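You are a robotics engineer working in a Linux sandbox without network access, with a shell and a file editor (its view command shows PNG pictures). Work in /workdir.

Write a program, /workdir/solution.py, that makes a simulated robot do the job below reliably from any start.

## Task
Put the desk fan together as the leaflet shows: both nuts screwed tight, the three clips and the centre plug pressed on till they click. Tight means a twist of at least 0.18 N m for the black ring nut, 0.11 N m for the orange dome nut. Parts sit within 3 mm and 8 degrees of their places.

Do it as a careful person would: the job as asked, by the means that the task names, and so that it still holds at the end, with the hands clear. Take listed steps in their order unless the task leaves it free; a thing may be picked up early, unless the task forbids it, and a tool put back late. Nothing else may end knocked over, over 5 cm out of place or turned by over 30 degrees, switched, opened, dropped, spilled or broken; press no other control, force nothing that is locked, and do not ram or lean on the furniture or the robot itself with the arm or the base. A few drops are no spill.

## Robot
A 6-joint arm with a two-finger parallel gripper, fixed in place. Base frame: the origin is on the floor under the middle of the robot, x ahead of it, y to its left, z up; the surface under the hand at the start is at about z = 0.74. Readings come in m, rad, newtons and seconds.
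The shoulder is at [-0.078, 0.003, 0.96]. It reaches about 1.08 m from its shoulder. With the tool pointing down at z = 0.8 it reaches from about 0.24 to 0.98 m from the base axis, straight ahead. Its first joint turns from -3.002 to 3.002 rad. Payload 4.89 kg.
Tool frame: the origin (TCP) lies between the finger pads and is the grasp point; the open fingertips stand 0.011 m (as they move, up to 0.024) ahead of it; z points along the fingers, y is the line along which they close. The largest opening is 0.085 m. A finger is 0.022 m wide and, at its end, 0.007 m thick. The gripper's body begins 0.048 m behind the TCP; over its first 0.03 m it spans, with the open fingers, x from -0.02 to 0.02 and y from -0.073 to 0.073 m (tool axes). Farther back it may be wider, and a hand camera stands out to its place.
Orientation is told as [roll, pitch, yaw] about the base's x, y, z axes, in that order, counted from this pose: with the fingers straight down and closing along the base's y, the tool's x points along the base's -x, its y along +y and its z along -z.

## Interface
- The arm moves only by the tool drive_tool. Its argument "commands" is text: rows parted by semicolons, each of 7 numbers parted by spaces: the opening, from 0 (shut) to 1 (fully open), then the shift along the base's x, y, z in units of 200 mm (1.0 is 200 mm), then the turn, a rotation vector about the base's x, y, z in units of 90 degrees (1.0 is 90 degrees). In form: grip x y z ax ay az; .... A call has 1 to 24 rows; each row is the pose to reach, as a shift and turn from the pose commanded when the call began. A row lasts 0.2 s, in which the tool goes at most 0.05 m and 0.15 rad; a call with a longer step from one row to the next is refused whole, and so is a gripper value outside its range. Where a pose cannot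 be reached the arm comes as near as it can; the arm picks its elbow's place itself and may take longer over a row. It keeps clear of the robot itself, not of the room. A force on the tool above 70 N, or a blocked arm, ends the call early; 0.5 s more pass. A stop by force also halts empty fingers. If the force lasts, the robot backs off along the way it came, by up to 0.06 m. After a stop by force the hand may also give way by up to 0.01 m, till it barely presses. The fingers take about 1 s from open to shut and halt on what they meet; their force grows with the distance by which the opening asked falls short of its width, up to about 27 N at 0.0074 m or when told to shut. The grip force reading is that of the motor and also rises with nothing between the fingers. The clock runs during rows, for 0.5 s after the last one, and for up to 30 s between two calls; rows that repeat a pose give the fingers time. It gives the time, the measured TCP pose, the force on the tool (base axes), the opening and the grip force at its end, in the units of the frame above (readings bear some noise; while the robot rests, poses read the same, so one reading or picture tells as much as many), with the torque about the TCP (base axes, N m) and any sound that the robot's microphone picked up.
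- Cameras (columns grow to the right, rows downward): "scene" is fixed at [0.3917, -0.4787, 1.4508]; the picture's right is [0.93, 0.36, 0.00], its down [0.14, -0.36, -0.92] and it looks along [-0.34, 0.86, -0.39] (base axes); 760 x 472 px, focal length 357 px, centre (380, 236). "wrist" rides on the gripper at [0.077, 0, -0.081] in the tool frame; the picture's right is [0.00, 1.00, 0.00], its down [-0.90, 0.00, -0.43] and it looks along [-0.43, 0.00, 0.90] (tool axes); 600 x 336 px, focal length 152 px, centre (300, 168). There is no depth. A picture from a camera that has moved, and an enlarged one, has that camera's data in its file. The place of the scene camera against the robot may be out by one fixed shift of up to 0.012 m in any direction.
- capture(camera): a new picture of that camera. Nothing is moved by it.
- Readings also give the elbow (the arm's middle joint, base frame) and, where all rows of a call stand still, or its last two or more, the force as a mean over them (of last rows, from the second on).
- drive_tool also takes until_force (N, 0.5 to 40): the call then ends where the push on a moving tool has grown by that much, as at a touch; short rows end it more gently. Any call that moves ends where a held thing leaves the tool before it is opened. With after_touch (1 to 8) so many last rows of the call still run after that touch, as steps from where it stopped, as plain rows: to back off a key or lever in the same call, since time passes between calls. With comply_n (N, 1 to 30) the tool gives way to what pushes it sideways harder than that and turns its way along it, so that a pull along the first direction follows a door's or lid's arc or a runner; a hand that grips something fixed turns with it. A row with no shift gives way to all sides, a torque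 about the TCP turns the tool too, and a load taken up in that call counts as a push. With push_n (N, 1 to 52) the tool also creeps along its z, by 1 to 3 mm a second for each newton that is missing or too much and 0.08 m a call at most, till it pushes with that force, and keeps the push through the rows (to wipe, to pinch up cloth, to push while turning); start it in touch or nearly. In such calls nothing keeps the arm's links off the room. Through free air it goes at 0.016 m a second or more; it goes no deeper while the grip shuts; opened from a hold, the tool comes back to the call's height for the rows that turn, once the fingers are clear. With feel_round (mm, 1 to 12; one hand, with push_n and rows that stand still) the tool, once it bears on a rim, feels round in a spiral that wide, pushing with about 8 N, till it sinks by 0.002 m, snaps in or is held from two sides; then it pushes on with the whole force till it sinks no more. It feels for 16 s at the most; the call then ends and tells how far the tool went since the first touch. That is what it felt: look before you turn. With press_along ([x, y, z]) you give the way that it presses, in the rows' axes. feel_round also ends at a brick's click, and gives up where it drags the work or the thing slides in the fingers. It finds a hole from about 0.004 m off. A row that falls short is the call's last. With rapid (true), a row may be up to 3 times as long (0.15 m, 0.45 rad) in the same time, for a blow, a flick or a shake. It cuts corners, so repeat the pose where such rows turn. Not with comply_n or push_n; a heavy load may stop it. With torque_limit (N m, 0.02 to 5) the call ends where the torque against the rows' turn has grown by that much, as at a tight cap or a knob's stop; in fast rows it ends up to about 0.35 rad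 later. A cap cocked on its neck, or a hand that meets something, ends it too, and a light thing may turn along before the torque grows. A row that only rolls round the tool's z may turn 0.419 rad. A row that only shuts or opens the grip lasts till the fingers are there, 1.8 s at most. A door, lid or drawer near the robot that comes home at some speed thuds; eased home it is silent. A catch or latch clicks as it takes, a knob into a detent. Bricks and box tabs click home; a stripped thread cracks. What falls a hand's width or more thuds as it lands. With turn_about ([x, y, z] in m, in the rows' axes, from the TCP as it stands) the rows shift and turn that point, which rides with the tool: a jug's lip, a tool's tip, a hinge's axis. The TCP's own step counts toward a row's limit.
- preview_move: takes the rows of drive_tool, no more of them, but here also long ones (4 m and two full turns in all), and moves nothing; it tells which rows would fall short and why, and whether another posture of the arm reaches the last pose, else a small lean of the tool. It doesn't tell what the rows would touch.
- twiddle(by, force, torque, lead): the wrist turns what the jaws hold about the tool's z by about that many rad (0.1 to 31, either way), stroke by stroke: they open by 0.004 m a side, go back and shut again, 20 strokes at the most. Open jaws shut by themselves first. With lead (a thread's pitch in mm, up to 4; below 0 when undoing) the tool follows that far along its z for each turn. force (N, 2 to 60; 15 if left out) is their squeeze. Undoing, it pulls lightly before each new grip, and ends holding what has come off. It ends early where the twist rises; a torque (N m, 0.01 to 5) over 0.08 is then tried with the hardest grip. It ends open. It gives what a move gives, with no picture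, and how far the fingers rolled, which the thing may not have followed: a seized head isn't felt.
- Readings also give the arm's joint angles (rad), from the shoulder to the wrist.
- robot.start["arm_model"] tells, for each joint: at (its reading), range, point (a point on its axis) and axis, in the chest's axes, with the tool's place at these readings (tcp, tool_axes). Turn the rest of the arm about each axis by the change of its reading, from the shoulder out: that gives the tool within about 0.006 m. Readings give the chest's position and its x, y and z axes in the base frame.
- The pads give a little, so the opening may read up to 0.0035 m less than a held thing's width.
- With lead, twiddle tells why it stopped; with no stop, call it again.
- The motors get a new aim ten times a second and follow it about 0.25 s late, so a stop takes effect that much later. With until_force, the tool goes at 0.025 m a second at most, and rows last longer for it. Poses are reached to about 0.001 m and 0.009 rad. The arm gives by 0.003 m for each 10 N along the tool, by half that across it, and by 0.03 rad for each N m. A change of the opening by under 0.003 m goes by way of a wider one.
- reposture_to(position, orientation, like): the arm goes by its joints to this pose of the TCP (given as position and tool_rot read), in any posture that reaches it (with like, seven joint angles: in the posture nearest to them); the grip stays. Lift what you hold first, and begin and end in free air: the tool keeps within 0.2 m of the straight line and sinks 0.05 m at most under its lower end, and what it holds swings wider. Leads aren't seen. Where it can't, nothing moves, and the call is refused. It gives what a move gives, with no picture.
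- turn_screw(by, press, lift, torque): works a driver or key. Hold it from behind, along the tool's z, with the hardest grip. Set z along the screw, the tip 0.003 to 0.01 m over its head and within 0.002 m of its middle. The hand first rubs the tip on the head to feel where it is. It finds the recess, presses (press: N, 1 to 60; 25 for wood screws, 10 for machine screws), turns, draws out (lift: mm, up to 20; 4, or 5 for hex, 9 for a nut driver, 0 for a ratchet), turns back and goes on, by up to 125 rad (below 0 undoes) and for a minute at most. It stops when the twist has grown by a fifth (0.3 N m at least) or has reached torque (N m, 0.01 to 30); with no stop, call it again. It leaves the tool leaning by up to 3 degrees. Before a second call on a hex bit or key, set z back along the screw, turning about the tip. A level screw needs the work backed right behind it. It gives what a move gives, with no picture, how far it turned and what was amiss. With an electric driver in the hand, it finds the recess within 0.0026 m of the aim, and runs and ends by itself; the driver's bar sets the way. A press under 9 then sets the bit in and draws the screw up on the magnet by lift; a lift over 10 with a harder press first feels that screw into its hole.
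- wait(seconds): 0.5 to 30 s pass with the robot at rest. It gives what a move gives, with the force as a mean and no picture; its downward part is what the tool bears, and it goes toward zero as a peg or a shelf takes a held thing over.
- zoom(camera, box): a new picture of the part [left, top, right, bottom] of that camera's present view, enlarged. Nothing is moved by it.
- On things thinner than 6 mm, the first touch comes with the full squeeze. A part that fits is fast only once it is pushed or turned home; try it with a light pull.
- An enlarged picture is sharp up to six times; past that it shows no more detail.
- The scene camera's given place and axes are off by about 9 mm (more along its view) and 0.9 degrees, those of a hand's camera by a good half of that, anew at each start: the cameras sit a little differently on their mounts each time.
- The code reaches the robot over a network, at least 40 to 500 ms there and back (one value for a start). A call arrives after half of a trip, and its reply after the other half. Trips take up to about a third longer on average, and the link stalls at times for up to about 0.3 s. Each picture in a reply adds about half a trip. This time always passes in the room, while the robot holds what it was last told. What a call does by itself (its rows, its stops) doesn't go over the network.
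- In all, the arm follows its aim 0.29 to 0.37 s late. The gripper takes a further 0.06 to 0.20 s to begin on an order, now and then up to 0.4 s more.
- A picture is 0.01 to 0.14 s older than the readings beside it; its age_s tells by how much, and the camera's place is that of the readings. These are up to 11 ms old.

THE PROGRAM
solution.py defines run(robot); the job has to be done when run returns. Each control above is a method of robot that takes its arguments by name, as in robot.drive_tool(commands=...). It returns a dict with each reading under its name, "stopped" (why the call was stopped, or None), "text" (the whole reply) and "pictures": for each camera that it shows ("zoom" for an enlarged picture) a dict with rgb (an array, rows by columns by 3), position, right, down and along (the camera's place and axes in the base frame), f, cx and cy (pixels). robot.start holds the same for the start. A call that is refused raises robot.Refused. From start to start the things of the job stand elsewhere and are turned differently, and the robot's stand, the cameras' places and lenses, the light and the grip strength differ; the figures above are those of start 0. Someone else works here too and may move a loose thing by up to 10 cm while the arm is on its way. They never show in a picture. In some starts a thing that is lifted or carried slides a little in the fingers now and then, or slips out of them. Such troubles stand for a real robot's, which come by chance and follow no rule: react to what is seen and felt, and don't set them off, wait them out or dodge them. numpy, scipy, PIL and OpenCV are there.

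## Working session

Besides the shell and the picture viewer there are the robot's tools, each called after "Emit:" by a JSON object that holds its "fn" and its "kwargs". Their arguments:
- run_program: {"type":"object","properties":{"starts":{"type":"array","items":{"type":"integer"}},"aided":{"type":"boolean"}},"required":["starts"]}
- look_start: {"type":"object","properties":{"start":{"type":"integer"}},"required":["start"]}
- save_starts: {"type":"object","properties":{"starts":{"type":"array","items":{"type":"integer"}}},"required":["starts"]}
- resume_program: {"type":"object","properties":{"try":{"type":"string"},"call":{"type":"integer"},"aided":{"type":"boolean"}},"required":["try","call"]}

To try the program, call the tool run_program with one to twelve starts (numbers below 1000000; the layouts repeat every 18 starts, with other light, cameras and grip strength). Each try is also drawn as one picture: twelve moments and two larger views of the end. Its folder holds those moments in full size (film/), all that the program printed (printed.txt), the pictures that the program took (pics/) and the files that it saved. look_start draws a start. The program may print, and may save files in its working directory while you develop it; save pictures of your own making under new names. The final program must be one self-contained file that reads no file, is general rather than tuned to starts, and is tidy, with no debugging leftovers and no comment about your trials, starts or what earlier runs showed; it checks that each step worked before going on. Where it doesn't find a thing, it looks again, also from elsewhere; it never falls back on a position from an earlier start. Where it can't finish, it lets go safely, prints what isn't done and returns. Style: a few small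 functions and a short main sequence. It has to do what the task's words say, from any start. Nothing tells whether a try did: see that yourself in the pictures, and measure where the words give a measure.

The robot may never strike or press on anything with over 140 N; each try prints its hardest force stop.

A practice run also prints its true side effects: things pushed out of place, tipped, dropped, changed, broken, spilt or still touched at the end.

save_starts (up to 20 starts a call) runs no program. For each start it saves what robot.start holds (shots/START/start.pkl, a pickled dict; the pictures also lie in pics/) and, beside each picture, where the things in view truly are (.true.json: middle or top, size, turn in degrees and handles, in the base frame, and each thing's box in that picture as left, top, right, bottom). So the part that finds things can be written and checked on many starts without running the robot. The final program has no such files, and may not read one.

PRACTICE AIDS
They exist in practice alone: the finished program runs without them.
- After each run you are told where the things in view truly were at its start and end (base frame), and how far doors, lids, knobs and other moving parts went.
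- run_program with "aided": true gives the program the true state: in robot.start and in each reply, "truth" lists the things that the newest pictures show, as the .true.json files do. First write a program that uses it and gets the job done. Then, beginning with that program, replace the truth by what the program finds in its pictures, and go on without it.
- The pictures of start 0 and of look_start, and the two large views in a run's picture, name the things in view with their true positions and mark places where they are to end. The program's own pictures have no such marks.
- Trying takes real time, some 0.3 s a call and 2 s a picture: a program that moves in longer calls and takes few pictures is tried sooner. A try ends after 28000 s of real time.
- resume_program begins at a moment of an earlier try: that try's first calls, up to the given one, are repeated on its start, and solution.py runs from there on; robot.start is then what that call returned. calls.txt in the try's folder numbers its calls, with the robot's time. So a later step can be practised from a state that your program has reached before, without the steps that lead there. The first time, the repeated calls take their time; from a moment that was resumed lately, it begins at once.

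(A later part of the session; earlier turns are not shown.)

```bash
cd /workdir && cat dev/p2_arm.py dev/p3_bench.py
```

```text
# ---------------------------------------------------------------- the arm

SHOULDER = np.array([0.06, 0.0, 0.96])


def azimuth(point):
    """The angle of the first joint that puts the wrist over a point."""
    away = (point - SHOULDER)[:2]
    return bearing(away) - np.arcsin(0.134 / max(0.2, np.linalg.norm(away)))


def posture(tool):
    """How far the arm is stretched, how its last joint stands, and where the housings at the forearm's end are."""
    wrist = tool.at(-0.242 * Z)
    across = heading(azimuth(wrist) + np.pi / 2)
    out = unit(np.cross(tool.axis, across))
    housing = wrist - 0.1 * out
    stretch = np.linalg.norm(np.cross(housing - SHOULDER, across))
    return stretch, np.arctan2(tool.R[:, 1] @ out, -tool.R[:, 0] @ out), [housing, housing - 0.13 * across]


def is_cramped(tool):
    """Whether the arm would be folded so tightly, or its elbow lean so far back, that it meets the robot's body."""
    stretch, _, housings = posture(tool)
    rise = (housings[0] - SHOULDER)[2]
    return stretch < 0.21 or np.hypot(np.sqrt(stretch ** 2 - rise ** 2) + 0.045, rise - 0.423) < 0.392


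def reachable(tool):
    stretch, roll, _ = posture(tool)
    return stretch < 0.8 and abs(roll) < 2.9 and not is_cramped(tool)


def in_reach(tool):
    """The pose, moved toward the robot or away from it till the arm can take it."""
    while posture(tool)[0] > 0.805:
        tool = tool.shifted(0.005 * unit(SHOULDER - tool.at(-0.242 * Z)))
    while is_cramped(tool):
        tool = tool.shifted(0.005 * heading(azimuth(tool.at(-0.242 * Z))))
    return tool


def hand(position, yaw, lean=np.zeros(3)):
    """A tool pose with the fingers down, then tipped by the rotation vector lean. The camera is opposite the yaw."""
    return Pose(np.asarray(position, float), rot(lean) @ rot(yaw * Z) @ DOWN)


def coordinates(tool):
    """Position, lean and yaw of a tool pose, such that blending them keeps the last joint in its range."""
    lean, near = swing(Z, -tool.axis), azimuth(tool.at(-0.242 * Z)) - posture(tool)[1]
    return np.r_[tool.p, rotvec(lean)[:2], near + wrap(bearing((lean.T @ tool.R @ DOWN)[:, 0]) - near)]


def path(stations, step=0.045, turn=0.14):
    """Tool poses from the first station through the others, at most step metres and turn radians apart."""
    stations, poses = [coordinates(station) for station in stations], []
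    for here, there in zip(stations, stations[1:]):
        shift, lean, yaw = map(np.linalg.norm, np.split(there - here, [3, 5]))
        count = int(max(shift / step, (lean + yaw) / turn)) + 1
        poses += [hand(c[:3], c[5], np.r_[c[3:5], 0]) for c in np.linspace(here, there, count + 1)[1:]]
    return poses


def gripper_balls(width):
    """Centres in the tool frame, and radii, of balls that outline the fingers, gripper, camera and wrist."""
    tip, balls = fingertip(width), []
    for back, half, outward in ((0, 11, (0, 7)), (9, 11, (9,)), (19, 11, (14,)), (33, 13, (19,)), (46, 19, (30,))):
        balls += [(x * MM, side * (width / 2 + y * MM), tip - back * MM, 0)
                  for x in np.linspace(-half, half, 4) for y in outward for side in (1, -1)]
    balls += [(x, y, z, 0.012) for x in (-0.009, 0.009) for y in (-0.058, -0.03, 0.03, 0.058) for z in (-0.056, -0.075)]
    balls += [(0, 0, -z, radius) for z, radius in ((0.095, 0.04), (0.13, 0.042), (0.18, 0.045), (0.242, 0.06))]
    balls += [(0.08, y, -0.088, 0.024) for y in (-0.012, 0.012)]
    return np.array(balls)


class Arm:
    """Motion and pictures. Moves count from the measured pose, which takes out the arm's small errors."""

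    def __init__(self, robot):
        self.robot, self.opening, self.mount = robot, 1.0, np.zeros(6)
        self.held, self.grip, self.span = None, None, 0.0  # the held part, its pose in the tool frame, its width
        self.clicks = 0
        self.note(robot.start)

    def note(self, reply):
        self.pose = Pose(np.array(reply["position"]), Rotation.from_euler("xyz", reply["tool_rot"]).as_matrix() @ DOWN)
        self.width, self.stopped, self.text = reply["gripper_width"], reply["stopped"], reply["text"]
        heard = "".join(line for line in self.text.splitlines() if line.startswith("heard"))
        self.clicks += heard.count("snap") - heard.count("pop")

    def rows(self, poses, **options):
        for first in range(0, len(poses), 24):
            origin = poses[first - 1] if first else self.pose
            rows = [np.r_[self.opening, (pose.p - origin.p) / 0.2, rotvec(pose.R @ origin.R.T) / (np.pi / 2)]
                    for pose in poses[first:first + 24]]
            commands = "; ".join(" ".join(f"{x:.6f}" for x in row) for row in rows)
            self.note(self.robot.drive_tool(commands=commands, **options))
            if self.stopped:
                break

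    def move(self, *goals, step=0.045, turn=0.14):
        self.rows(path([self.pose, *goals, goals[-1]], step, turn))

    def probe(self, goal, force, step=2 * MM):
        """Goes slowly toward the goal; tells whether a push of that force stopped it."""
        self.rows(path([self.pose, goal], step), until_force=force)
        return bool(self.stopped)

    def settle(self, goal, points, tolerance):
        """Corrects the pose till these points of the tool frame are where the goal puts them."""
        for _ in range(4):
            errors = goal.at(points) - self.pose.at(points)
            if np.linalg.norm(errors * [1, 1, 0.3], axis=1).max() < tolerance:
                break
            turned = self.pose.turned(rot(0.7 * rotvec(goal.R @ self.pose.R.T)), self.pose.at(points).mean(0))
            self.rows(path([self.pose, turned.shifted(0.7 * errors.mean(0))]))

    def roll(self, angle, advance=0.0, **options):
        """Turns the tool about its own axis."""
        shares = np.linspace(0, 1, int(abs(angle) / 0.4) + 2)[1:]
        self.rows([self.pose @ upright(share * advance * Z, share * angle) for share in shares], **options)

    def set_opening(self, width):
        self.opening = np.interp(width, [0, 0.0165, 0.0431, 0.0852], [0, 0.2, 0.5, 1])

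    def fingers(self, width):
        self.set_opening(width)
        self.rows([self.pose])

    def look(self, point=None, size=None):
        """A picture of the wrist camera: all it sees, or enlarged on a thing of this size at this point."""
        if point is None:
            picture = self.robot.capture(camera="wrist")["pictures"]["wrist"]
        else:
            q = (self.pose @ CAMERA).local(point)
            half = np.clip(76 * size / q[2], 28, 167) * np.array([600 / 336, 1])
            middle = np.clip([300, 168] + 152 * q[:2] / q[2], half, [600, 336] - half)
            box = [float(x) for x in np.r_[middle - half, middle + half]]
            picture = self.robot.zoom(camera="wrist", box=box)["pictures"]["zoom"]
        return View(picture, self.mount, self.width)

# ---------------------------------------------------------------- what is known of the bench


class Failure(Exception):
    """The job cannot go on."""


class Lost(Failure):
    """A part is nowhere to be had."""


# guide: the thing that a part is lined up on. width, waist: where the fingers take it. Its heights over the motor's
# face: entry, where it needs aim; rest, where a light push brings it at least; seat, where it is home.
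# tiers: the rings that it fills (inner and outer radius, bottom, top).
Part = namedtuple("Part", "guide width waist entry rest seat tiers")
PARTS = {name: Part(guide, *(np.multiply(size, MM) for size in sizes)) for name, (guide, *sizes) in {
    "back guard": ("motor", 3, 31, 14.5, 1.5, 0, [(0, 55, 0, 6), (55, 75, 3, 18), (75, 86, 15, 40)]),
    "ring nut": ("back guard", 43.5, 9, 14.5, 11.3, 3, [(0, 23, 0, 14)]),
    "rotor": ("ring nut", 37, 23.5, 59, 27, 24.2, [(0, 19, 0, 26), (0, 69, 0, 18)]),
    "dome nut": ("rotor", 28, 7.5, 59, 56.8, 50, [(0, 14, 0, 17)]),
    "front guard": ("back guard", 43, 39.5, 55, 42, 40, [(0, 21.5, 0, 44), (0, 72, 0, 34), (0, 86, 0, 20)]),
    "clip": ("front guard", 14.3, 8.5, 55, 50, 44.6, [(0, 7.5, 0, 16)]),
    "plug": ("front guard", 39, 15, 83.5, 80, 74.3, [(0, 19.5, 0, 22)])}.items()}
THREADS = {"ring nut": (1.5 * MM, 0.26), "dome nut": (1.25 * MM, 0.17)}  # pitch, and the twist to tighten it with
CLICKING = ("clip", "plug")
RIM = PARTS["back guard"].width
TABLE_TOP = 0.74
TABLE, BOARD = -0.074, -0.062  # from the motor's face
STUDS = 0.0965 * heading(rad([0, 120, 240]))

# An obstacle below a pose: a rectangle of half sides hx and hy, grown by outer and hollowed by inner.
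Block = namedtuple("Block", "pose hx hy outer inner depth", defaults=(0, 0, 0, -np.inf, 1))


def box(frame, x, y, top):
    return Block(frame @ upright([np.mean(x), np.mean(y), top]), np.ptp(x) / 2, np.ptp(y) / 2)


def blocks_of(name, pose):
    blocks = [Block(pose @ upright(top * Z), outer=outer, inner=inner or -np.inf, depth=top - bottom)
              for inner, outer, bottom, top in PARTS[name].tiers]
    if name == "back guard":
        blocks += [Block(pose @ upright(stud + 0.055 * Z), outer=0.011, depth=0.02) for stud in STUDS]
    return blocks


def gap(blocks, points):
    """How far each point is from the nearest block; negative inside."""
    nearest = np.full(points.shape[:-1], np.inf)
    for block in blocks:
        x, y, z = np.moveaxis(block.pose.local(points), -1, 0)
        x, y = np.abs(x) - block.hx, np.abs(y) - block.hy
        aside = np.sqrt(np.maximum(x, 0) ** 2 + np.maximum(y, 0) ** 2) + np.minimum(np.maximum(x, y), 0)
        aside, over = np.maximum(aside - block.outer, block.inner - aside), np.maximum(z, -z - block.depth)
        nearest = np.minimum(nearest, np.maximum(np.maximum(aside, over), 0.7 * (aside + over)))
    return nearest


def outline_balls(name, pose):
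    """Points round the edges of a part, in the form of gripper_balls."""
    around = heading(rad(np.arange(0, 360, 20)))
    points = [radius * around + z * Z for _, radius, *heights in PARTS[name].tiers for z in heights]
    points += [1.08 * STUDS] * (name == "front guard")
    return np.pad(pose.at(np.concatenate(points)), ((0, 0), (0, 1)))


def room(blocks, tools, balls):
    """The least distance between the blocks and the balls that the tool carries, over several poses."""
    return (gap(blocks, np.array([tool.at(balls[:, :3]) for tool in tools])) - balls[:, 3]).min()


def arm_room(blocks, tools):
    """The same for the housings at the end of the forearm."""
    return gap(blocks, np.array([posture(tool)[2] for tool in tools])).min() - 0.065


def crowding(distance, wish):
    """A cost that rises from 0 at the wished distance to 1 at contact, and steeply beyond."""
    lack = np.maximum(1 - distance / wish, 0)
    return lack ** 2 + 4 * np.maximum(lack - 1, 0)


def cheapest(options, penalty):
    """Of (cost, option) pairs, the option whose cost and penalty add up to the least."""
    least, best = np.inf, None
    for cost, option in sorted(options, key=lambda pair: pair[0]):
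        if cost >= least:
            break
        total = cost + penalty(option)
        if total < least:
            least, best = total, option
    if best is None:
        raise Failure("a place is out of the arm's reach")
    return best


def hidden(blocks, eye, points):
    """Whether blocks stand between points and an eye above them."""
    rise = (eye - points) / (eye - points)[..., 2:]
    return np.any([gap(blocks, points + height * rise) < 0.004 for height in np.arange(0, 0.14, 0.015)], 0)


CELL = 2.5 * MM
Spot = namedtuple("Spot", "strength p")
# Seen from above: the ring that a thing fills with its colour, and one that it leaves free (radii in millimetres).
RINGS = {"motor": (18, 38, 50, 66), "back guard": (22, 38, 52, 76), "ring nut": (14, 22, 29, 37),
         "rotor": (0, 58, 76, 90), "dome nut": (0, 11, 21, 29), "front guard": (26, 74, 98, 118),
         "clip": (0, 5, 14, 20), "plug": (0, 16, 28, 36)}
# What a thing may be mistaken for, and within what distance of that it is not looked for.
LOOKALIKES = {"clip": {"plug": 0.026}, "dome nut": {"back guard": 0.02},
              "front guard": {"back guard": 0.1, "rotor": 0.09}}


def grid_about(point, reach):
    x, y = np.mgrid[-reach:reach:CELL, -reach:reach:CELL]
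    return point + np.stack([x, y, 0 * x], -1)


def ring_sum(image, inner, outer):
    cells = int(outer * MM / CELL)
    distance = np.hypot(*np.mgrid[-cells:cells + 1, -cells:cells + 1]) * CELL / MM
    kernel = ((distance >= inner) & (distance <= outer)).astype(np.float32)
    return cv2.filter2D(image.astype(np.float32), -1, kernel / kernel.sum(), borderType=cv2.BORDER_CONSTANT) + 1e-4


def shrunk(image, cells):
    return cv2.erode(image.astype(np.float32), np.ones((2 * cells + 1,) * 2, np.uint8))


def find_spots(view, name, grid, seen):
    """The places on a grid of points where the picture looks like the thing, and the cells where it surely is not."""
    level = view.sample(view.map(SHAPES[name].colour, 0.6), view.project(grid))
    if name == "back guard":  # Its plate is broad and white, the front guard's wires are thin and white.
        level = shrunk(level, 2)
    if name == "front guard":
        level = 4 * np.sqrt(cv2.morphologyEx(level, cv2.MORPH_TOPHAT, np.ones((5, 5), np.uint8)))
    (inside, filled), (outside, free, square) = ([ring_sum(seen * level ** power, *radii) for power in range(count)]
                                                 for radii, count in ((RINGS[name][:2], 2), (RINGS[name][2:], 3)))
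    told = (inside > (0.65 if RINGS[name][1] > 50 else 0.9)) & (outside > 0.4)
    patchy = np.sqrt(np.abs(square / outside - (free / outside) ** 2))
    heat, inner, spots = told * (filled / inside - free / outside - 0.5 * patchy), shrunk(told, 1), []
    absent = told & (heat < (0.1 if name == "front guard" else 0.25))
    while len(spots) < 6 and heat.max() > 0.25:
        row, column = np.unravel_index(heat.argmax(), heat.shape)
        spots += [Spot(heat[row, column], grid[row, column])] * int(inner[row, column])
        cv2.circle(heat, (int(column), int(row)), int(2.2 * SHAPES[name].radius / CELL), 0, -1)
    return spots, absent


# A ring on the hub of each large part, round its hole, and the heights of the hub's two faces (millimetres).
HUBS = {"back guard": (23, 0, 3), "rotor": (11, 0, 26), "front guard": (11, 33, 43)}


def find_hubs(views, name, centre):
    """The few points in space near the centre where most pictures show the hole in a large part's hub."""
    cells = round(HUBS[name][0] * MM / CELL)
    ring = cv2.circle(np.zeros((2 * cells + 1,) * 2, np.uint8), (cells, cells), cells, 1)
    grid = np.concatenate([grid_about(centre + height * Z, 0.2) for height in np.arange(TABLE, 0.12, 0.003)])
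    votes = np.zeros(grid.shape[:2], np.float32)
    for view in views:
        light, colour = (view.sample(view.map(key, 0.6), view.project(grid)) for key in ("white", SHAPES[name].colour))
        hollow = np.clip(cv2.erode(light, ring) - light, 0, 1.5)
        votes += np.sqrt(hollow) * (cv2.erode(colour, ring) > 1) * view.shows(grid)
    votes = cv2.GaussianBlur(votes, (0, 0), 0.7)
    for _ in range(5):
        hub = grid[np.unravel_index(votes.argmax(), votes.shape)]
        votes[np.linalg.norm(grid - hub, axis=-1) < 0.025] = 0
        yield hub


class Bench:
    """The board, the fan as far as it is built, and where loose parts were last seen.

    The frames of board and fan have their origin in the middle of the motor's face and x toward the fan's foot.
    """

    def __init__(self, fan):
        self.board = self.fan = fan
        self.built, self.spots = [], {name: [] for name in PARTS}

    def floor(self):
        return [box(self.board, (-2, 2), (-2, 2), TABLE), box(self.board, (-0.125, 0.195), (-0.44, 0.44), BOARD)]

    def body(self):
        """The motor in its cradle, the boss and the shaft; the neck, the posts beside it and the foot."""
        discs = [Block(self.board @ upright(top * Z), outer=radius)
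                 for radius, top in ((0.054, -0.05), (0.045, 0), (0.014, 0.015), (0.005, 0.059))]
        foot = Block(self.board @ Pose(np.array([0.143, 0, -0.011]), rot(rad(90) * Y)), outer=0.053, depth=0.024)
        return discs + [box(self.board, (0.04, 0.12), (-0.016, 0.016), -0.012),
                        box(self.board, (0.059, 0.086), (-0.036, 0.036), -0.009), foot]

    def backdrop(self):
        """The leaflet, the cloths beside it and the wall."""
        return [Block(self.board @ Pose(np.array([0.312, 0, 0.059]), rot(rad(-54) * Y)), 0.165, 0.245),
                box(self.board, (0.21, 0.5), (0.22, 0.8), -0.01), box(self.board, (0.21, 0.5), (-0.8, -0.22), -0.01),
                box(self.board, (0.41, 2), (-2, 2), 0.9)]

    def mounted(self):
        return [block for part in self.built for block in blocks_of(*part)]

    def top(self):
        """The height of the fan's highest point over the motor's face."""
        return max([0.059] + [PARTS[name].seat + SHAPES[name].height for name, _ in self.built])

    def fixed(self):
        wooden_block = box(self.board, (-0.016, 0.016), (-0.4, -0.36), BOARD + 0.013)
        return self.body() + self.backdrop() + self.mounted() + [wooden_block]

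    def wanted(self, name):
        return (3 if name == "clip" else 1) - [built for built, _ in self.built].count(name)

    def loose(self, but, near):
        """The loose parts as obstacles, without the one of that name which is nearest to a point."""
        blocks = []
        for name in PARTS:
            for point in sorted(self.likely(name), key=lambda point: np.linalg.norm(point - near))[name == but:]:
                blocks += blocks_of(name, upright(self.ground(point) + 3 * MM * Z))
        return blocks

    def likely(self, name):
        return [spot.p for spot in self.spots[name][:self.wanted(name)] if spot.strength > 0.6]

    def anywhere(self, margin):
        """Rough obstacles for travelling: loose parts may lie anywhere, and within the margin on or against the fan."""
        tops = [block.pose.p[2] for name in filter(self.wanted, PARTS) for block in blocks_of(name, upright(0 * Z))]
        fan = Block(upright(self.board.p + (self.top() + margin) * Z), outer=margin + (0.11 if self.built else 0.05))
        return self.body() + self.backdrop()[:3] + [fan, box(self.board, (-2, 2), (-2, 2), BOARD + max([0.02] + tops))]

    def forget(self, name, point):
        near = SHAPES[name].radius + 0.01
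        self.spots[name] = [spot for spot in self.spots[name] if np.linalg.norm((spot.p - point)[:2]) > near]

    def expect(self, name, point):
        self.forget(name, point)
        self.spots[name].insert(0, Spot(9.0, point))

    def places(self, name):
        """The poses in which a part would be home, for each way that it may be turned."""
        home = self.fan @ upright(PARTS[name].seat * Z)
        if name == "clip":
            home = self.fan @ upright(-STUDS[-self.wanted(name)] + PARTS[name].seat * Z)
        turns = np.arange(60, 360, 120) if "guard" in name else np.arange(0, 360, 10)
        return [home @ upright(0 * Z, turn) for turn in rad(turns)]

    def offset(self, name, pose):
        """How far a part is from its place: aside, above, and turned or tipped (in radians)."""
        home = min(self.places(name), key=lambda place: abs(wrap(place.yaw - pose.yaw)))
        turn = abs(wrap(home.yaw - pose.yaw)) if "guard" in name else 0
        return np.linalg.norm((pose.p - home.p)[:2]), (pose.p - home.p)[2], max(turn, between(pose.axis, Z))

    def from_axis(self, points):
        return np.linalg.norm((points - self.fan.p)[..., :2], axis=-1)

    def ground(self, points):
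        """The points, brought down on to the table or the board."""
        low = points * [1, 1, 0] + (self.board.p[2] + TABLE) * Z
        return low + (BOARD - TABLE) * (gap(self.floor()[1:], low) < 0)[..., None] * Z

    def deck(self, points):
        """The points, brought down on to the fan, or else the ground."""
        low = self.ground(points)
        for height in np.arange(0, self.top(), 0.004):
            level = points * [1, 1, 0] + (self.fan.p[2] + height) * Z
            low = np.where(gap(self.body()[:2] + self.mounted(), level)[..., None] < MM, level, low)
        return low

    def update(self, view):
        """Replaces the spots in the part of the bench that a wide picture shows well."""
        eye = view.camera.p
        ground = self.ground(grid_about(eye, 1.2 * (eye - self.board.p - BOARD * Z)[2]))
        seen = (unit(eye - ground)[..., 2] > 0.64) & view.shows(ground + 0.01 * Z)
        seen &= gap(self.backdrop(), ground) > 0.005
        clear = seen.copy()
        clear[seen] = ~hidden(self.body(), eye, ground[seen] + 0.01 * Z)
        for name in filter(self.wanted, ("plug", *list(PARTS)[:-1])):
            grid = ground + min(SHAPES[name].height / 2, 0.005 if name == "back guard" else 1) * Z
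            spots, absent = find_spots(view, name, grid, shrunk(seen if name == "dome nut" else clear, 1))
            empty = grid[shrunk(absent & clear & ~self.shaded(eye, grid), 4) > 0][:, :2]
            kept = [s for s in self.spots[name] if not (np.abs(empty - s.p[:2]).max(1) < CELL).any()]
            self.spots[name] = self.distinct(name, spots, kept)

    def shaded(self, eye, grid):
        """Whether the mounted guard may cover points."""
        level = grid + (eye - grid) * (self.fan.p[2] + 0.03 - grid[..., 2:]) / (eye - grid)[..., 2:]
        return bool(self.built) & (self.from_axis(level) < 0.11)

    def distinct(self, name, new, old):
        """The spots, strongest first, without those that repeat another or are some other thing of that colour."""
        apart = {name: SHAPES[name].radius + 0.007, **LOOKALIKES.get(name, {})}
        taken = [(pose.p, other) for other, pose in self.built if other in apart]
        taken += [(s.p, other) for other in LOOKALIKES.get(name, {}) for s in self.spots[other][:self.wanted(other)]]
        kept, ranks = [], [(s.strength, s) for s in new] + [(0.6 * min(s.strength, 2), s) for s in old]
        for _, spot in sorted(ranks, key=lambda rank: -rank[0]):
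            if all(np.linalg.norm((spot.p - p)[:2]) > apart[other] for p, other in taken):
                kept.append(spot)
                taken.append((spot.p, name))
        return sorted(kept, key=lambda spot: -spot.strength)
```

```bash
cd /workdir && cat dev/p4_job.py
```

```text
# ---------------------------------------------------------------- getting about and looking


def carried(arm):
    """The balls that outline the hand and what it holds."""
    balls = gripper_balls(max(arm.width, 0.085 * arm.opening))
    return np.r_[balls, outline_balls(arm.held, arm.grip)] if arm.held else balls


def travel(arm, bench, goal):
    """Goes to the goal over all that may be in the way, and feels its way down where there is little room.

    A part is kept low, so that it cannot fall far.
    """
    blocks, balls = bench.anywhere(0 if arm.held else 0.045), carried(arm)
    step = 0.03 if arm.held else 0.045
    route = [arm.pose] + path([arm.pose, goal], step)

    def raised(tool, level):
        return in_reach(tool.shifted((level - tool.p[2]) * Z))

    def is_clear(tool):
        return min(room(blocks, [tool], balls), arm_room(blocks, [tool])) > 0.01

    needs = []
    for tool in route:
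        needs.append(min(arm.pose.p[2], goal.p[2]) if arm.held else tool.p[2])
        while needs[-1] < bench.board.p[2] + 0.3 and not is_clear(raised(tool, needs[-1])):
            needs[-1] += 0.008
    levels = [min(max(needs[:i + 2]), max(needs[max(i - 1, 0):])) for i in range(len(route))]
    way = list(map(raised, route, levels))
    if room(bench.fixed(), path([way[-1], goal], 0.01), balls) > 0.004:
        arm.move(*way, goal, step=step)
    else:
        arm.move(*way, step=step)
        arm.probe(goal, 4, 5 * MM)


def viewpoint(arm, bench, point, distance, other=None, facing=Z):
    """Brings the open hand to where its camera sees a point well, from another side than the other view did."""
    blocks, here, options = bench.fixed() + bench.floor(), coordinates(arm.pose), []
    covering = [block for block in bench.fixed() if gap([block], point) > 0.02]
    leans = [0 * Z] + [tilt * heading(way) for tilt in (0.3, 0.6) for way in rad(np.arange(0, 360, 45))]
    for yaw, lean in product(rad(np.arange(0, 360, 20)), leans):
        tool = in_reach(hand(point, yaw, lean) @ upright(-distance * Z))
        cost = (1 + 3 * between(facing, Z)) * between(-tool.axis, facing) + 0.15 * abs(coordinates(tool)[5] - here[5])
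        cost += 20 * np.linalg.norm(tool.local(point) - distance * Z)
        if other:
            cost += 4 * crowding(between(unit(tool.at(CAMERA.p) - point), unit(other.camera.p - point)), 0.7)
        if abs(posture(tool)[1]) < 2.8:
            options += [(cost + more, tool @ upright(-back * Z)) for back, more in ((0, 0), (0.04, 2), (0.09, 3))]

    def penalty(tool):
        way_down = [in_reach(tool.shifted(rise * Z)) for rise in (0, 0.04)]
        nearest = min(room(blocks, way_down, gripper_balls(0.085)), arm_room(blocks, way_down))
        return 8 * crowding(nearest, 0.015) + 0.5 * hidden(covering, tool.at(CAMERA.p), point + 0.012 * SIDES).sum()

    arm.set_opening(0.085)
    travel(arm, bench, in_reach(cheapest(options, penalty)))


def look_at(arm, name, point, margin=0.012):
    return arm.look(point, 2.4 * SHAPES[name].radius + margin)


def sight_motor(arm, centre, reach):
    """Where a wide picture shows the motor's face, each place with the direction of the fan's foot."""
    view, grid = arm.look(), grid_about(centre, reach)
    ways = rad(np.arange(0, 360, 2))
    for spot in [spot for spot in find_spots(view, "motor", grid, view.shows(grid))[0] if spot.strength > 0.5][:3]:
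        rays = spot.p - 0.01 * Z + np.arange(0.052, 0.11, 0.003)[:, None, None] * heading(ways)
        teal = (view.sample(view.map("teal", 0.6), view.project(rays)) * view.shows(rays)).mean(0)
        yield upright(spot.p, ways[sum(np.roll(teal, k) for k in range(-6, 7)).argmax()])


def find_fan(arm):
    """Looks over the table for the motor, each sighting from two sides for fear of glare; returns its rough pose."""
    ways = bearing(arm.pose.p - SHOULDER) + np.array([0, 0.6, -0.6, 0, 1.2, 0, -1.2])
    for position in SHOULDER + 0.45 * heading(np.clip(ways, -1.4, 2.2)) + 0.16 * Z:
        arm.move(*map(in_reach, path([arm.pose, hand(position, azimuth(position))])))
        for beyond, sighting in product((0, 0.14), sight_motor(arm, np.r_[position[:2], TABLE_TOP - TABLE], 0.6)):
            facing = azimuth(sighting.p)
            arm.move(in_reach(hand(sighting.p + 0.24 * Z + beyond * heading(facing), facing)))
            for guess in sight_motor(arm, sighting.p, 0.2):
                found = fit([arm.look(guess.p, 0.2)], SHAPES["motor"], [guess], spread_of(10, (1, 1, 5)), 0.008)
                if found.score > 0.4:
                    return upright(found.pose.p, found.pose.yaw)
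    raise Failure("the fan's body was not found")


# For each picture of the motor: the hand's turn, its lean to the side, and the motor's place in the tool frame.
CALIBRATION = [(0, 0, (0, 0, 0.3)), (-1.5, -0.6, (0, 0, 0.1)), (-1.5, 0.6, (0.1, 0, 0.06)),
               (0, 0.6, (0.05, -0.13, 0.1)), (0, -0.6, (0.05, 0.13, 0.1)),
               (1.5, -0.6, (0, 0, 0.1)), (1.5, 0, (0, 0, 0.1))]


def calibrate(arm, motor):
    """Sees the motor from all sides, to learn both its pose and how the camera sits on the hand."""
    views, facing = [], azimuth(motor.p)
    for turn, lean, offset in CALIBRATION:
        tool = hand(motor.p, facing + turn, lean * heading(facing)) @ upright(-np.array(offset))
        travel(arm, Bench(motor), in_reach(tool))
        views.append(arm.look(motor.p, 0.14))
    poses = [fit([view], SHAPES["motor"], [motor], spread_of(8, (1, 1, 3)), 0.008).pose for view in views]
    change, scale = np.zeros(12), np.r_[[0.01] * 3, [0.02] * 3, [0.02] * 3, 0.003, 0.003, 0.1]

    def apply(change):
        for view in views:
            view.remount(change[:6])
        return motor.turned(rot(change[9:]), motor.p).shifted(change[6:9])

    def errors(change):
        pose = apply(change)
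        return np.concatenate([misses(e, pose) * e.strength for e in edges if e] + [change / scale])

    for _ in range(4):
        edges = [find_edges(view, SHAPES[name], pose, 0) for view, pose in zip(views, poses)
                 for name in ("motor", "boss")]
        change = least_squares(errors, change, loss="cauchy", f_scale=0.7, x_scale=scale).x
        poses = [apply(change)] * len(views)
    if np.median([score(view, SHAPES["boss"], poses[0]) for view in views]) < 0.4:
        raise Failure("the camera could not be set up on the motor")
    arm.mount = change[:6]
    return upright(poses[0].p, poses[0].yaw)


# Places over the board and turns of the hand from which the bench is looked over; the second set peers under the fan.
SURVEYS = [[(-0.03, 0.29, 0), (-0.06, 0, 0), (0.15, -0.08, 90), (-0.03, -0.29, 0)],
           [(0.08, -0.42, 90), (-0.13, -0.22, 0), (-0.13, 0.22, 0), (0.08, 0.42, -90), (0.12, 0.1, -90),
            (0, -0.15, 90)]]
ROUND_THE_FAN = [(0, 0.25, 0), (0.12, 0.14, -90), (-0.14, 0.1, 0), (-0.14, -0.1, 0), (0.12, -0.14, 90), (0, -0.25, 0)]


def survey(arm, bench, stations):
    """Takes wide pictures from high over the board and notes what they show."""
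    views = []
    arm.set_opening(0.085)
    for x, y, turn in stations:
        travel(arm, bench, in_reach(hand(bench.board.at(np.array([x, y, 0.2])), bench.board.yaw + rad(turn))))
        views.append(arm.look())
        bench.update(views[-1])
    return views


def tippings(*tilts):
    """Rotations that tip a part: for each (degrees, count), by that much toward so many sides."""
    return [rot(rad(tilt) * heading(2 * np.pi * k / count)) for tilt, count in tilts for k in range(count)]


def rolls(name, step=0.2):
    """The turns of a part about its axis that make it look different."""
    symmetry = SHAPES[name].symmetry
    return [upright(0 * Z, turn) for turn in (np.arange(0, 2 * np.pi / symmetry, step) if symmetry else [0])]


def attitudes(name, point):
    """Guesses for a part that lies on the surface at a point: upright, tipped, on its side or overturned."""
    tilts = [(0, 1)] + [(180, 1)] * (name != "back guard") + [(33, 6), (90, 8), (150, 4)] * (name not in HUBS)
    poses = [Pose(point - turn @ SHAPES[name].middle, turn) @ roll for turn in tippings(*tilts) for roll in rolls(name)]
    return [pose.shifted((point[2] - outline_balls(name, pose)[:, 2].min()) * Z) for pose in poses]


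def fluted_end_up(views, pose):
    """The pose of the ring nut, overturned if its wavy outline shows at the end that was taken for its underside."""
    shape, waves = SHAPES["ring nut"], np.zeros(2, complex)
    for edges in filter(None, (find_edges(view, shape, pose, 0) for view in views)):
        x, y, z = edges.points.T
        bulge = np.clip(misses(edges, pose) / edges.grain, -5, 5) * edges.strength
        wave = bulge * np.exp(1j * FLUTES * np.arctan2(y, x))
        waves += [wave[end & (np.hypot(x, y) > 0.02)].sum() for end in (z < 0.002, z > 0.012)]
    overturned = pose @ Pose(shape.height * Z, DOWN)
    return pose if abs(waves[1]) > abs(waves[0]) else refine(views, shape, overturned, spread_of(2, 3), (0, 0))


def identify(views, name, hint):
    """The best fit of a part that lies as hinted, or in whatever way on the surface at the hint's origin."""
    shape, free, resting = SHAPES[name], spread_of(10, 15), spread_of((10, 10, 0.02), (0.05, 0.05, 15))
    reach = min(0.004 + 0.2 * shape.radius, 0.014)
    nudges = [0.7 * reach * way for way in (0 * Z, Z, -Z, *SIDES)]
    rough = fit(views, shape, [*map(hint.shifted, nudges), *attitudes(name, hint.p)], free, reach).pose
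    rough = fit(views, shape, map(rough.shifted, nudges), free, reach).pose
    middle = rough.at(shape.middle)
    guesses = attitudes(name, np.r_[middle[:2], hint.p[2]])
    again = [rough @ roll for roll in rolls(name)] + [pose.shifted(middle - pose.at(shape.middle)) for pose in guesses]
    rivals = fit(views, shape, again, free, reach / 2), fit(views, shape, guesses, resting, reach / 2)
    found = fit_part(views, name, [rival.pose for rival in rivals], free, 0)
    return Fit(found.score, fluted_end_up(views, found.pose)) if name == "ring nut" else found


def go_near(arm, bench, name, pose, other=None):
    """Goes to where a part that lies in this pose is seen well; returns its middle."""
    middle, facing = pose.at(SHAPES[name].middle), pose.axis * np.copysign(1, pose.axis[2])
    viewpoint(arm, bench, middle, 0.07 + 0.8 * SHAPES[name].radius, other, facing)
    return middle


def seen_on_bench(arm, bench, name):
    """Goes to the likeliest spots of a part; yields its rough pose there if a near picture bears the spot out."""
    tried = []
    for _ in range(6):
        spots = [s.p for s in bench.spots[name] if all(np.linalg.norm(s.p - p) > 0.015 for p in tried)]
        if not spots or len(tried) > 1:
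            return
        go_near(arm, bench, name, upright(bench.ground(spots[0])))
        bench.update(arm.look())
        near = [s.p for s in bench.spots[name] if np.linalg.norm(s.p - spots[0]) < 0.012 + 0.4 * SHAPES[name].radius]
        if near:
            tried.append(near[0])
            yield upright(bench.ground(near[0]))
            bench.update(arm.look())


def seen_by_hub(arm, bench, name):
    """Looks at the fan from all round; yields the poses in which a large part may lie or lean on it."""
    views = survey(arm, bench, ROUND_THE_FAN)
    turns = tippings((0, 1), (15, 6), (30, 12), (45, 17), (60, 20), (150, 12), (165, 6), (180, 1))
    for hub in find_hubs(views, name, bench.fan.p):
        guesses = [Pose(hub - HUBS[name][1 + int(turn[2, 2] > 0)] * MM * turn[:, 2], turn) @ roll
                   for turn in turns for roll in rolls(name, 0.32 if name == "rotor" else np.pi)]
        nearest = sorted(views, key=lambda view: np.linalg.norm(view.camera.p - hub))[:3]
        found = fit(nearest, SHAPES[name], guesses, spread_of(5, 10), 0.01)
        if found.score > 0.38:
            yield found.pose


def seen_by_colour(arm, bench, name):
    """Looks down on the fan; yields the rough poses in which a small part may lie on it."""
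    shape = SHAPES[name]
    viewpoint(arm, bench, bench.fan.p + bench.top() * Z, 0.09)
    view, grid = arm.look(), bench.deck(grid_about(bench.fan.p, 0.17)) + shape.middle
    spots = bench.distinct(name, find_spots(view, name, grid, view.shows(grid))[0], [])
    yield from [upright(s.p - shape.middle) for s in spots if s.p[2] > bench.fan.p[2] and s.strength > 0.5][:2]


def seen_on_fan(arm, bench, name):
    """Yields poses for a part that has fallen on the fan, last that of its own place."""
    yield from (seen_by_hub if name in HUBS else seen_by_colour)(arm, bench, name)
    if name != "front guard":  # Its hub would have shown.
        yield bench.places(name)[0].shifted(0.003 * Z)


def sightings(arm, bench, name, astray):
    """Yields rough poses for a part, searching more and more widely; the fan comes first if it went astray there."""
    if astray:
        yield from seen_on_fan(arm, bench, name)
    yield from seen_on_bench(arm, bench, name)
    for stations in 2 * SURVEYS:
        survey(arm, bench, stations)
        yield from seen_on_bench(arm, bench, name)
        if stations is SURVEYS[0]:
            yield from seen_on_fan(arm, bench, name)


def locate(arm, bench, name, astray=False):
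    """Finds a part; returns its pose and two close pictures of it."""
    least = 0.6 if name == "back guard" else 0.42  # The front guard looks much like the back guard overturned.
    for hint in sightings(arm, bench, name, astray):
        views = [look_at(arm, name, go_near(arm, bench, name, hint), 0.03)]
        views.append(look_at(arm, name, go_near(arm, bench, name, hint, views[0]), 0.03))
        found = identify(views, name, hint)
        middle = found.pose.at(SHAPES[name].middle)
        lowest = bench.board.p[2] + TABLE + min(SHAPES[name].height / 2, SHAPES[name].radius) - 0.004
        is_loose = all(np.linalg.norm(pose.p - found.pose.p) > 0.006 for other, pose in bench.built if other == name)
        if found.score > least and is_loose and middle[2] > lowest and all(view.shows(middle, 40) for view in views):
            bench.expect(name, middle)
            return levelled(name, found.pose), views
        bench.forget(name, hint.p)
    raise Lost(f"the {name} was not found")


def levelled(name, pose):
    """A small part that seems to lean just a little stands upright."""
    if SHAPES[name].symmetry or between(pose.axis, Z) > rad(5):
        return pose
    return pose.turned(swing(pose.axis, Z), pose.at(SHAPES[name].middle))


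# ---------------------------------------------------------------- taking and setting down

# How far the hand may lean with its camera up and with its camera down, and how far the fingertips reach past a waist.
CAMERA_UP, CAMERA_DOWN, BITE = rad(62), rad(30), 4 * MM


def skew(grip):
    """How far a held part's top leans toward the camera."""
    return np.arctan2(grip.axis[0], -grip.axis[2])


def fit_to_mount(name, angle):
    return abs(angle) < (0.2 if name == "clip" else 0.45)


def rim_grasps(part):
    """Grasps on a guard's rim, between its tabs; on an overturned guard they lean so as to turn it over."""
< truncated lines 296-416 >
...rasp.shifted(found.pose.at(waist) - part.at(waist))
    if not arm.probe(grasp, 3, 3 * MM):
        arm.settle(grasp, fingertip(opening) * Z[None], 1.1 * MM)
    arm.held, arm.grip = name, arm.pose.inverse() @ levelled(name, found.pose)
    if np.linalg.norm(arm.pose.p - grasp.p) < 0.003:
        arm.fingers(0)
        arm.grip = arm.pose.inverse() @ levelled(name, found.pose)
        if check_grip(arm, fresh=True) and lift(arm, bench):
            bench.forget(name, part.at(shape.middle))
            return True
    failed.append(grasp)
    arm.held = None
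    arm.fingers(opening)
    arm.move(start, step=0.015)
    return False


def free_spots(arm, bench):
    """Places on the board or table for the held part, with costs; the way there should lead over no guard."""
    radius, blocks = SHAPES[arm.held].radius, bench.fixed() + bench.loose(None, arm.pose.p)
    grid = bench.ground(bench.board.at(np.array([(x, y, 0) for x in np.arange(-0.215, 0.15, 0.03)
                                                 for y in np.arange(-0.39, 0.4, 0.03)])))
    cost = 2 * np.linalg.norm(grid - arm.pose.p, axis=1) + 4 * crowding(gap(blocks, grid + 0.013 * Z), radius + 0.05)
    cost += 8 * crowding(np.abs(bench.board.local(grid)[:, 0] + 0.125), radius + 0.03)
    cost += 20 * crowding(bench.from_axis(grid), radius + 0.19)
    cost += 30 * np.maximum(np.abs(np.linalg.norm((grid - SHOULDER)[:, :2], axis=1) - 0.62) - 0.16, 0)
    for point in bench.likely("back guard"):
        cost += np.linalg.norm((np.linspace(arm.pose.p, grid, 12) - point)[..., :2], axis=2).min(0) < 0.1
    return [(cost[index], grid[index]) for index in np.argsort(cost)[:25]]


def set_down(arm, bench):
    """Puts the held part on a free spot, as near upright as the hand can turn it; tells whether it got there."""
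    name, angle = arm.held, skew(arm.grip)
    topples = name in HUBS and angle > 2  # Stood on its edge, it falls over toward the fingers as they draw back.
    lean = np.clip(angle - 0.2 * (angle > 0.8), -CAMERA_DOWN, CAMERA_UP + 0.35 * topples) if angle > -0.9 else 0
    retreat = 1.6 * SHAPES[name].radius if topples else 0.026
    blocks, load = bench.fixed() + bench.loose(None, arm.pose.p), outline_balls(name, arm.grip)[:, :3]
    options, here = [], coordinates(arm.pose)[5]
    for cost, spot in free_spots(arm, bench):
        for turn in rad(np.arange(-150, 151, 15)):
            tool = Pose(0 * Z, rot((azimuth(spot) + turn) * Z) @ rot(lean * Y) @ DOWN)
            tool = tool.shifted(spot - np.r_[tool.at(load).mean(0)[:2], tool.at(load)[:, 2].min()])
            if reachable(tool):
                sideways = min(abs(angle), 1) * abs(abs(turn) - np.pi / 2)
                options.append((cost + 0.05 * abs(coordinates(tool)[5] - here) + sideways, tool))

    def penalty(tool):
        tools = [tool, tool @ upright(-retreat * Z)]
        return (5 * crowding(room(blocks, tools, gripper_balls(arm.width + 0.012)), 0.03)
                + 5 * crowding(arm_room(blocks + bench.floor(), tools), 0.04))

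    goal = cheapest(options, penalty)
    travel(arm, bench, goal.shifted(0.015 * Z))
    arrived = is_holding(arm)
    if arrived:
        arm.probe(goal.shifted(-0.012 * Z), 2.5)
        bench.expect(name, (arm.pose @ arm.grip).at(SHAPES[name].middle))
    let_go(arm, retreat)
    return arrived


# ---------------------------------------------------------------- putting the parts on


def measure(arm, name, guess, spread, rises=(0,)):
    """Fits a part on the fan in a new picture."""
    view = look_at(arm, name, guess.at(SHAPES[name].middle), 0.02)
    return fit([view], SHAPES[name], [guess.shifted(rise * MM * Z) for rise in rises], spread, 0.004)


def line_up(arm, bench, name):
    """Measures where the fan stands now, on the thing that the next part is lined up on."""
    guide, other = PARTS[name].guide, None
    for reach in (0.004, 0.008, 0.012):
        viewpoint(arm, bench, bench.fan.p + bench.top() * Z, 0.07, other)
        view = look_at(arm, guide, bench.fan.p + SHAPES[guide].middle + PARTS[guide].seat * Z, 0.02)
        known = dict(bench.built)[guide]
        guesses = [known @ roll for roll in rolls(guide)] if guide == "rotor" else [known]
        found = fit([view], SHAPES[guide], guesses, spread_of((3, 3, 0.1), (0.1, 0.1, 3)), reach)
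        if found.score > 0.4:
            turn = wrap(found.pose.yaw - bench.fan.yaw - np.pi, 2 * np.pi / 3) if "guard" in guide else 0
            bench.fan = upright(np.r_[found.pose.p[:2], bench.fan.p[2]], bench.fan.yaw + turn)
            return
        other = view
    raise Failure(f"the {guide} is not where it should be")


def best_place(arm, bench):
    """Of the ways that the held part may be turned on the fan, the one that suits the hand."""
    options = []
    for place in bench.places(arm.held):
        tool = place @ arm.grip.inverse()
        cost = 9 * (not reachable(tool)) + 0.1 * abs(posture(tool)[1])
        if arm.held == "clip":  # The pads stand out on one side of it, which must face away from the guard.
            cost += 3 * between(-np.sign(arm.grip.p[0]) * tool.R[:, 0], unit((place.p - bench.fan.p) * [1, 1, 0]))
        options.append((cost, place))
    blocks, balls = bench.body() + bench.backdrop(), gripper_balls(arm.width + 0.012)
    return cheapest(options, lambda place: crowding(room(blocks, [place @ arm.grip.inverse()], balls), 0.012))


def insert(arm, bench):
    """Carries the held part to the fan and slips it on; tells whether it went on. A clip must also click."""
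    name, clicks = arm.held, arm.clicks
    part, home = PARTS[name], best_place(arm, bench)
    points = 0.06 * SIDES * ("guard" in name)

    def tool_at(height):
        return home.shifted((height - part.seat) * Z) @ arm.grip.inverse()

    travel(arm, bench, tool_at(bench.top() + 0.012))
    for force in (4, 7, 10):
        if not check_grip(arm) or not fit_to_mount(name, skew(arm.grip)):
            return False
        if arm.probe(tool_at(part.entry + 0.003), 5, 5 * MM):
            arm.move(arm.pose.shifted(0.008 * Z))
            continue
        arm.settle(tool_at(part.entry + 0.003), arm.grip.at(points), 0.5 * MM)
        arm.probe(tool_at(part.seat - 0.002), force, (2 if part.entry - part.rest > 0.01 else 1) * MM)
        if arm.clicks == clicks and not check_grip(arm):
            return False
        is_on = bench.fan.local((arm.pose @ arm.grip).p)[2] < part.rest + 1.2 * MM
        if is_on and name in CLICKING and arm.clicks == clicks:
            arm.probe(tool_at(part.seat - 0.008), 22, MM)
        if arm.clicks > clicks or is_on and name not in ("clip", *THREADS):
            return True
        touch = arm.pose
        if arm.probe(touch.shifted(0.005 * Z), 2.5, MM) and is_holding(arm):  # It bears a light pull, so it is on.
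            arm.move(touch, step=MM)
            return True
        arm.move(tool_at(part.entry + 0.008), step=0.01)
    return False


def take_hold(arm, bench, name, height, roll):
    """Sets the open fingers about a nut on its thread, the last joint at roll; returns the nut's height, or None."""
    part = PARTS[name]
    found = measure(arm, name, upright(bench.fan.p + height * Z), spread_of((1, 1, 3), 1), (0, -2))
    if found.score < 0.35 or bench.from_axis(found.pose.p) > 0.005:
        return None
    tool = hand(found.pose.p + (part.waist - BITE + fingertip(part.width)) * Z, azimuth(found.pose.p) - roll)
    arm.roll(roll - posture(arm.pose)[1])
    if np.linalg.norm(tool.p - arm.pose.p) > 0.004:
        arm.move(tool, step=0.01)
    arm.settle(tool, np.array([0.02 * Z, -0.02 * Z]), 0.8 * MM)
    return (found.pose.p - bench.fan.p)[2]


def screw(arm, bench, name):
    """Runs a nut down its thread in long strokes, then tightens it; tells whether the twist was reached."""
    part, (pitch, twist) = PARTS[name], THREADS[name]
    height, over = part.rest, bench.fan.p + (bench.top() + 0.03) * Z
    arm.set_opening(part.width + 0.009)
    if bench.from_axis(arm.pose.p) > 0.02:
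        travel(arm, bench, hand(over, azimuth(over)))
    arm.move(hand(np.r_[over[:2], arm.pose.p[2]], coordinates(arm.pose)[5]))
    for _ in range(16):
        if (height := take_hold(arm, bench, name, height, -2.7)) is None:
            return False
        arm.fingers(part.width - 0.0045)
        arm.roll(5.4, 0.86 * pitch + 0.4 * MM, torque_limit=0.07)
        is_down = arm.stopped and height < part.seat + 0.003
        if arm.stopped and not is_down:  # It binds too early: back to the thread's start.
            arm.roll(-2.7 - posture(arm.pose)[1], -0.5 * pitch)
        arm.fingers(part.width + 0.009)
        if is_down:
            break
    else:
        return False
    for _ in range(4):
        if take_hold(arm, bench, name, part.seat, np.clip(posture(arm.pose)[1], -1.5, 0.5)) is None:
            return False
        arm.note(arm.robot.twiddle(by=6.3, force=15, torque=twist, lead=pitch / MM))
        if "rose to the torque" in arm.text:
            return True
    return False


def press(arm, bench, name, home):
    """Pushes a clip or the plug home with the shut fingers."""
    outward = 0.003 * unit((home.p - bench.fan.p) * [1, 1, 0]) * (name == "clip")
    top = home.p + outward + (SHAPES[name].height + fingertip(0)) * Z
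    tool = hand(top, bearing(outward) + np.pi if name == "clip" else azimuth(top))
    tool = tool if reachable(tool) else tool @ upright(0 * Z, np.pi)
    arm.set_opening(0)
    travel(arm, bench, tool.shifted(0.016 * Z))
    arm.fingers(0)
    arm.probe(tool.shifted(-0.01 * Z), 25, MM)
    arm.move(tool.shifted(0.016 * Z))


def confirm(arm, bench, name):
    """Looks, from up to three sides, whether a part is home; if so it counts as built."""
    shape, home = SHAPES[name], bench.places(name)[0]
    guesses = [home @ roll for roll in rolls(name)] if name == "rotor" else [home]
    guesses += [guess.shifted(0.004 * Z) for guess in guesses]
    spread = spread_of((3, 3, 5), 6) if shape.symmetry else spread_of((0.7, 0.7, 4), 1)
    views = []
    for _ in range(3):
        viewpoint(arm, bench, home.at(shape.height * Z), 0.055, views[-1] if views else None)
        views.append(look_at(arm, name, home.at(shape.middle), 0.025))
        found = fit_part(views[-2:], name, guesses, spread, 0.005)
        aside, above, turn = bench.offset(name, found.pose)
        if found.score > 0.45 and aside < 0.006 and abs(above) < 0.002 and turn < 0.09:
            bench.built.append((name, upright(np.r_[found.pose.p[:2], home.p[2]], found.pose.yaw)))
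            return True
    return False


def put_on(arm, bench, name, astray, anew, failed):
    """Finds a part and brings it to its place on the fan, unless it lies there and may stay; tells whether it is on."""
    part, views = locate(arm, bench, name, astray)
    aside, above, turn = bench.offset(name, part)
    if name == "dome nut" and aside < 0.08 and -PARTS[name].seat < above < -0.015:
        raise Lost("the dome nut lies under the rotor")
    is_down = abs(above) < PARTS[name].rest - PARTS[name].seat + 0.0015
    if not anew and is_down and aside < 0.005 and turn < (0.09 if "guard" in name else 0.2):
        bench.forget(name, part.p)
        return True
    if not pick(arm, bench, name, part, views, failed):
        return False
    if fit_to_mount(name, skew(arm.grip)) and insert(arm, bench):
        let_go(arm)
        return True
    if is_holding(arm):
        set_down(arm, bench)
    else:
        arm.held = None
        bench.expect(name, bench.ground((arm.pose @ arm.grip).p))
    return False


def mount(arm, bench, name):
    """One step of the leaflet, tried till it has worked."""
    failed, clicks = [], arm.clicks
    for attempt in range(15):
        astray = attempt > 0 and bench.from_axis(arm.pose.p) < 0.14 + SHAPES[name].radius
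        if bench.built and not astray:
            line_up(arm, bench, name)
        if not put_on(arm, bench, name, astray, attempt % 3 == 0, failed):
            continue
        if name in THREADS and not screw(arm, bench, name):
            continue
        if name in CLICKING and arm.clicks <= clicks:
            press(arm, bench, name, bench.places(name)[0])
        if confirm(arm, bench, name):
            return
    raise Failure(f"the {name} did not go on")


def put_aside(arm, bench, name, astray=False):
    """Takes a part from where it lies and sets it down on a free spot."""
    failed = []
    for _ in range(6):
        if pick(arm, bench, name, *locate(arm, bench, name, astray), failed):
            set_down(arm, bench)
            return
    raise Failure(f"the {name} could not be taken up")


def do_step(arm, bench, name):
    """Mounts a part. If the dome nut is lost, it may lie under the rotor, which then comes off again for it."""
    try:
        mount(arm, bench, name)
    except Lost:
        if name != "dome nut":
            raise
        bench.built.pop()
        for part in ("rotor", "dome nut"):
            put_aside(arm, bench, part, astray=True)
        for part in ("rotor", "dome nut"):
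            mount(arm, bench, part)


def in_the_way(bench):
    """The small parts that the guards would come to cover, or that lie in the back guard."""
    small = [(name, spot.p) for name in (*THREADS, *CLICKING) for spot in bench.spots[name][:bench.wanted(name)]
             if spot.strength > 1]
    return [(name, point) for name, point in small if bench.from_axis(point) < 0.118 + SHAPES[name].radius
            or any(np.linalg.norm((point - guard)[:2]) < 0.075 for guard in bench.likely("back guard"))]


def clear_around_fan(arm, bench):
    """Moves the parts aside that are in the way."""
    failed = []
    for _ in range(8):
        if not in_the_way(bench):
            return
        name, point = in_the_way(bench)[0]
        bench.expect(name, point)
        if pick(arm, bench, name, *locate(arm, bench, name), failed) and not set_down(arm, bench):
            survey(arm, bench, SURVEYS[0])


def set_up(arm):
    """Finds the fan, the board and the loose parts."""
    bench = Bench(calibrate(arm, find_fan(arm)))
    views = survey(arm, bench, SURVEYS[0])
    bench.board = fit(views, SHAPES["board"], [bench.fan], spread_of((2, 2, 0.01), (0.01, 0.01, 2)), 0.015).pose
    return bench


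STEPS = ["back guard", "ring nut", "rotor", "dome nut", "front guard", "clip", "clip", "clip", "plug"]


def run(robot):
    arm, bench = Arm(robot), None
    try:
        bench = set_up(arm)
        clear_around_fan(arm, bench)
        for name in STEPS:
            do_step(arm, bench, name)
        if arm.clicks < 4:
            for name, pose in bench.built[-4:]:
                press(arm, bench, name, pose)
        print("The fan is put together.")
    except (Failure, robot.Refused) as trouble:
        print(f"Stopped: {trouble}. Not done: {', '.join(STEPS[len(bench.built) if bench else 0:])}.")
        if arm.held:
            set_down(arm, bench)
    arm.move(in_reach(arm.pose.shifted(0.06 * Z)))
```

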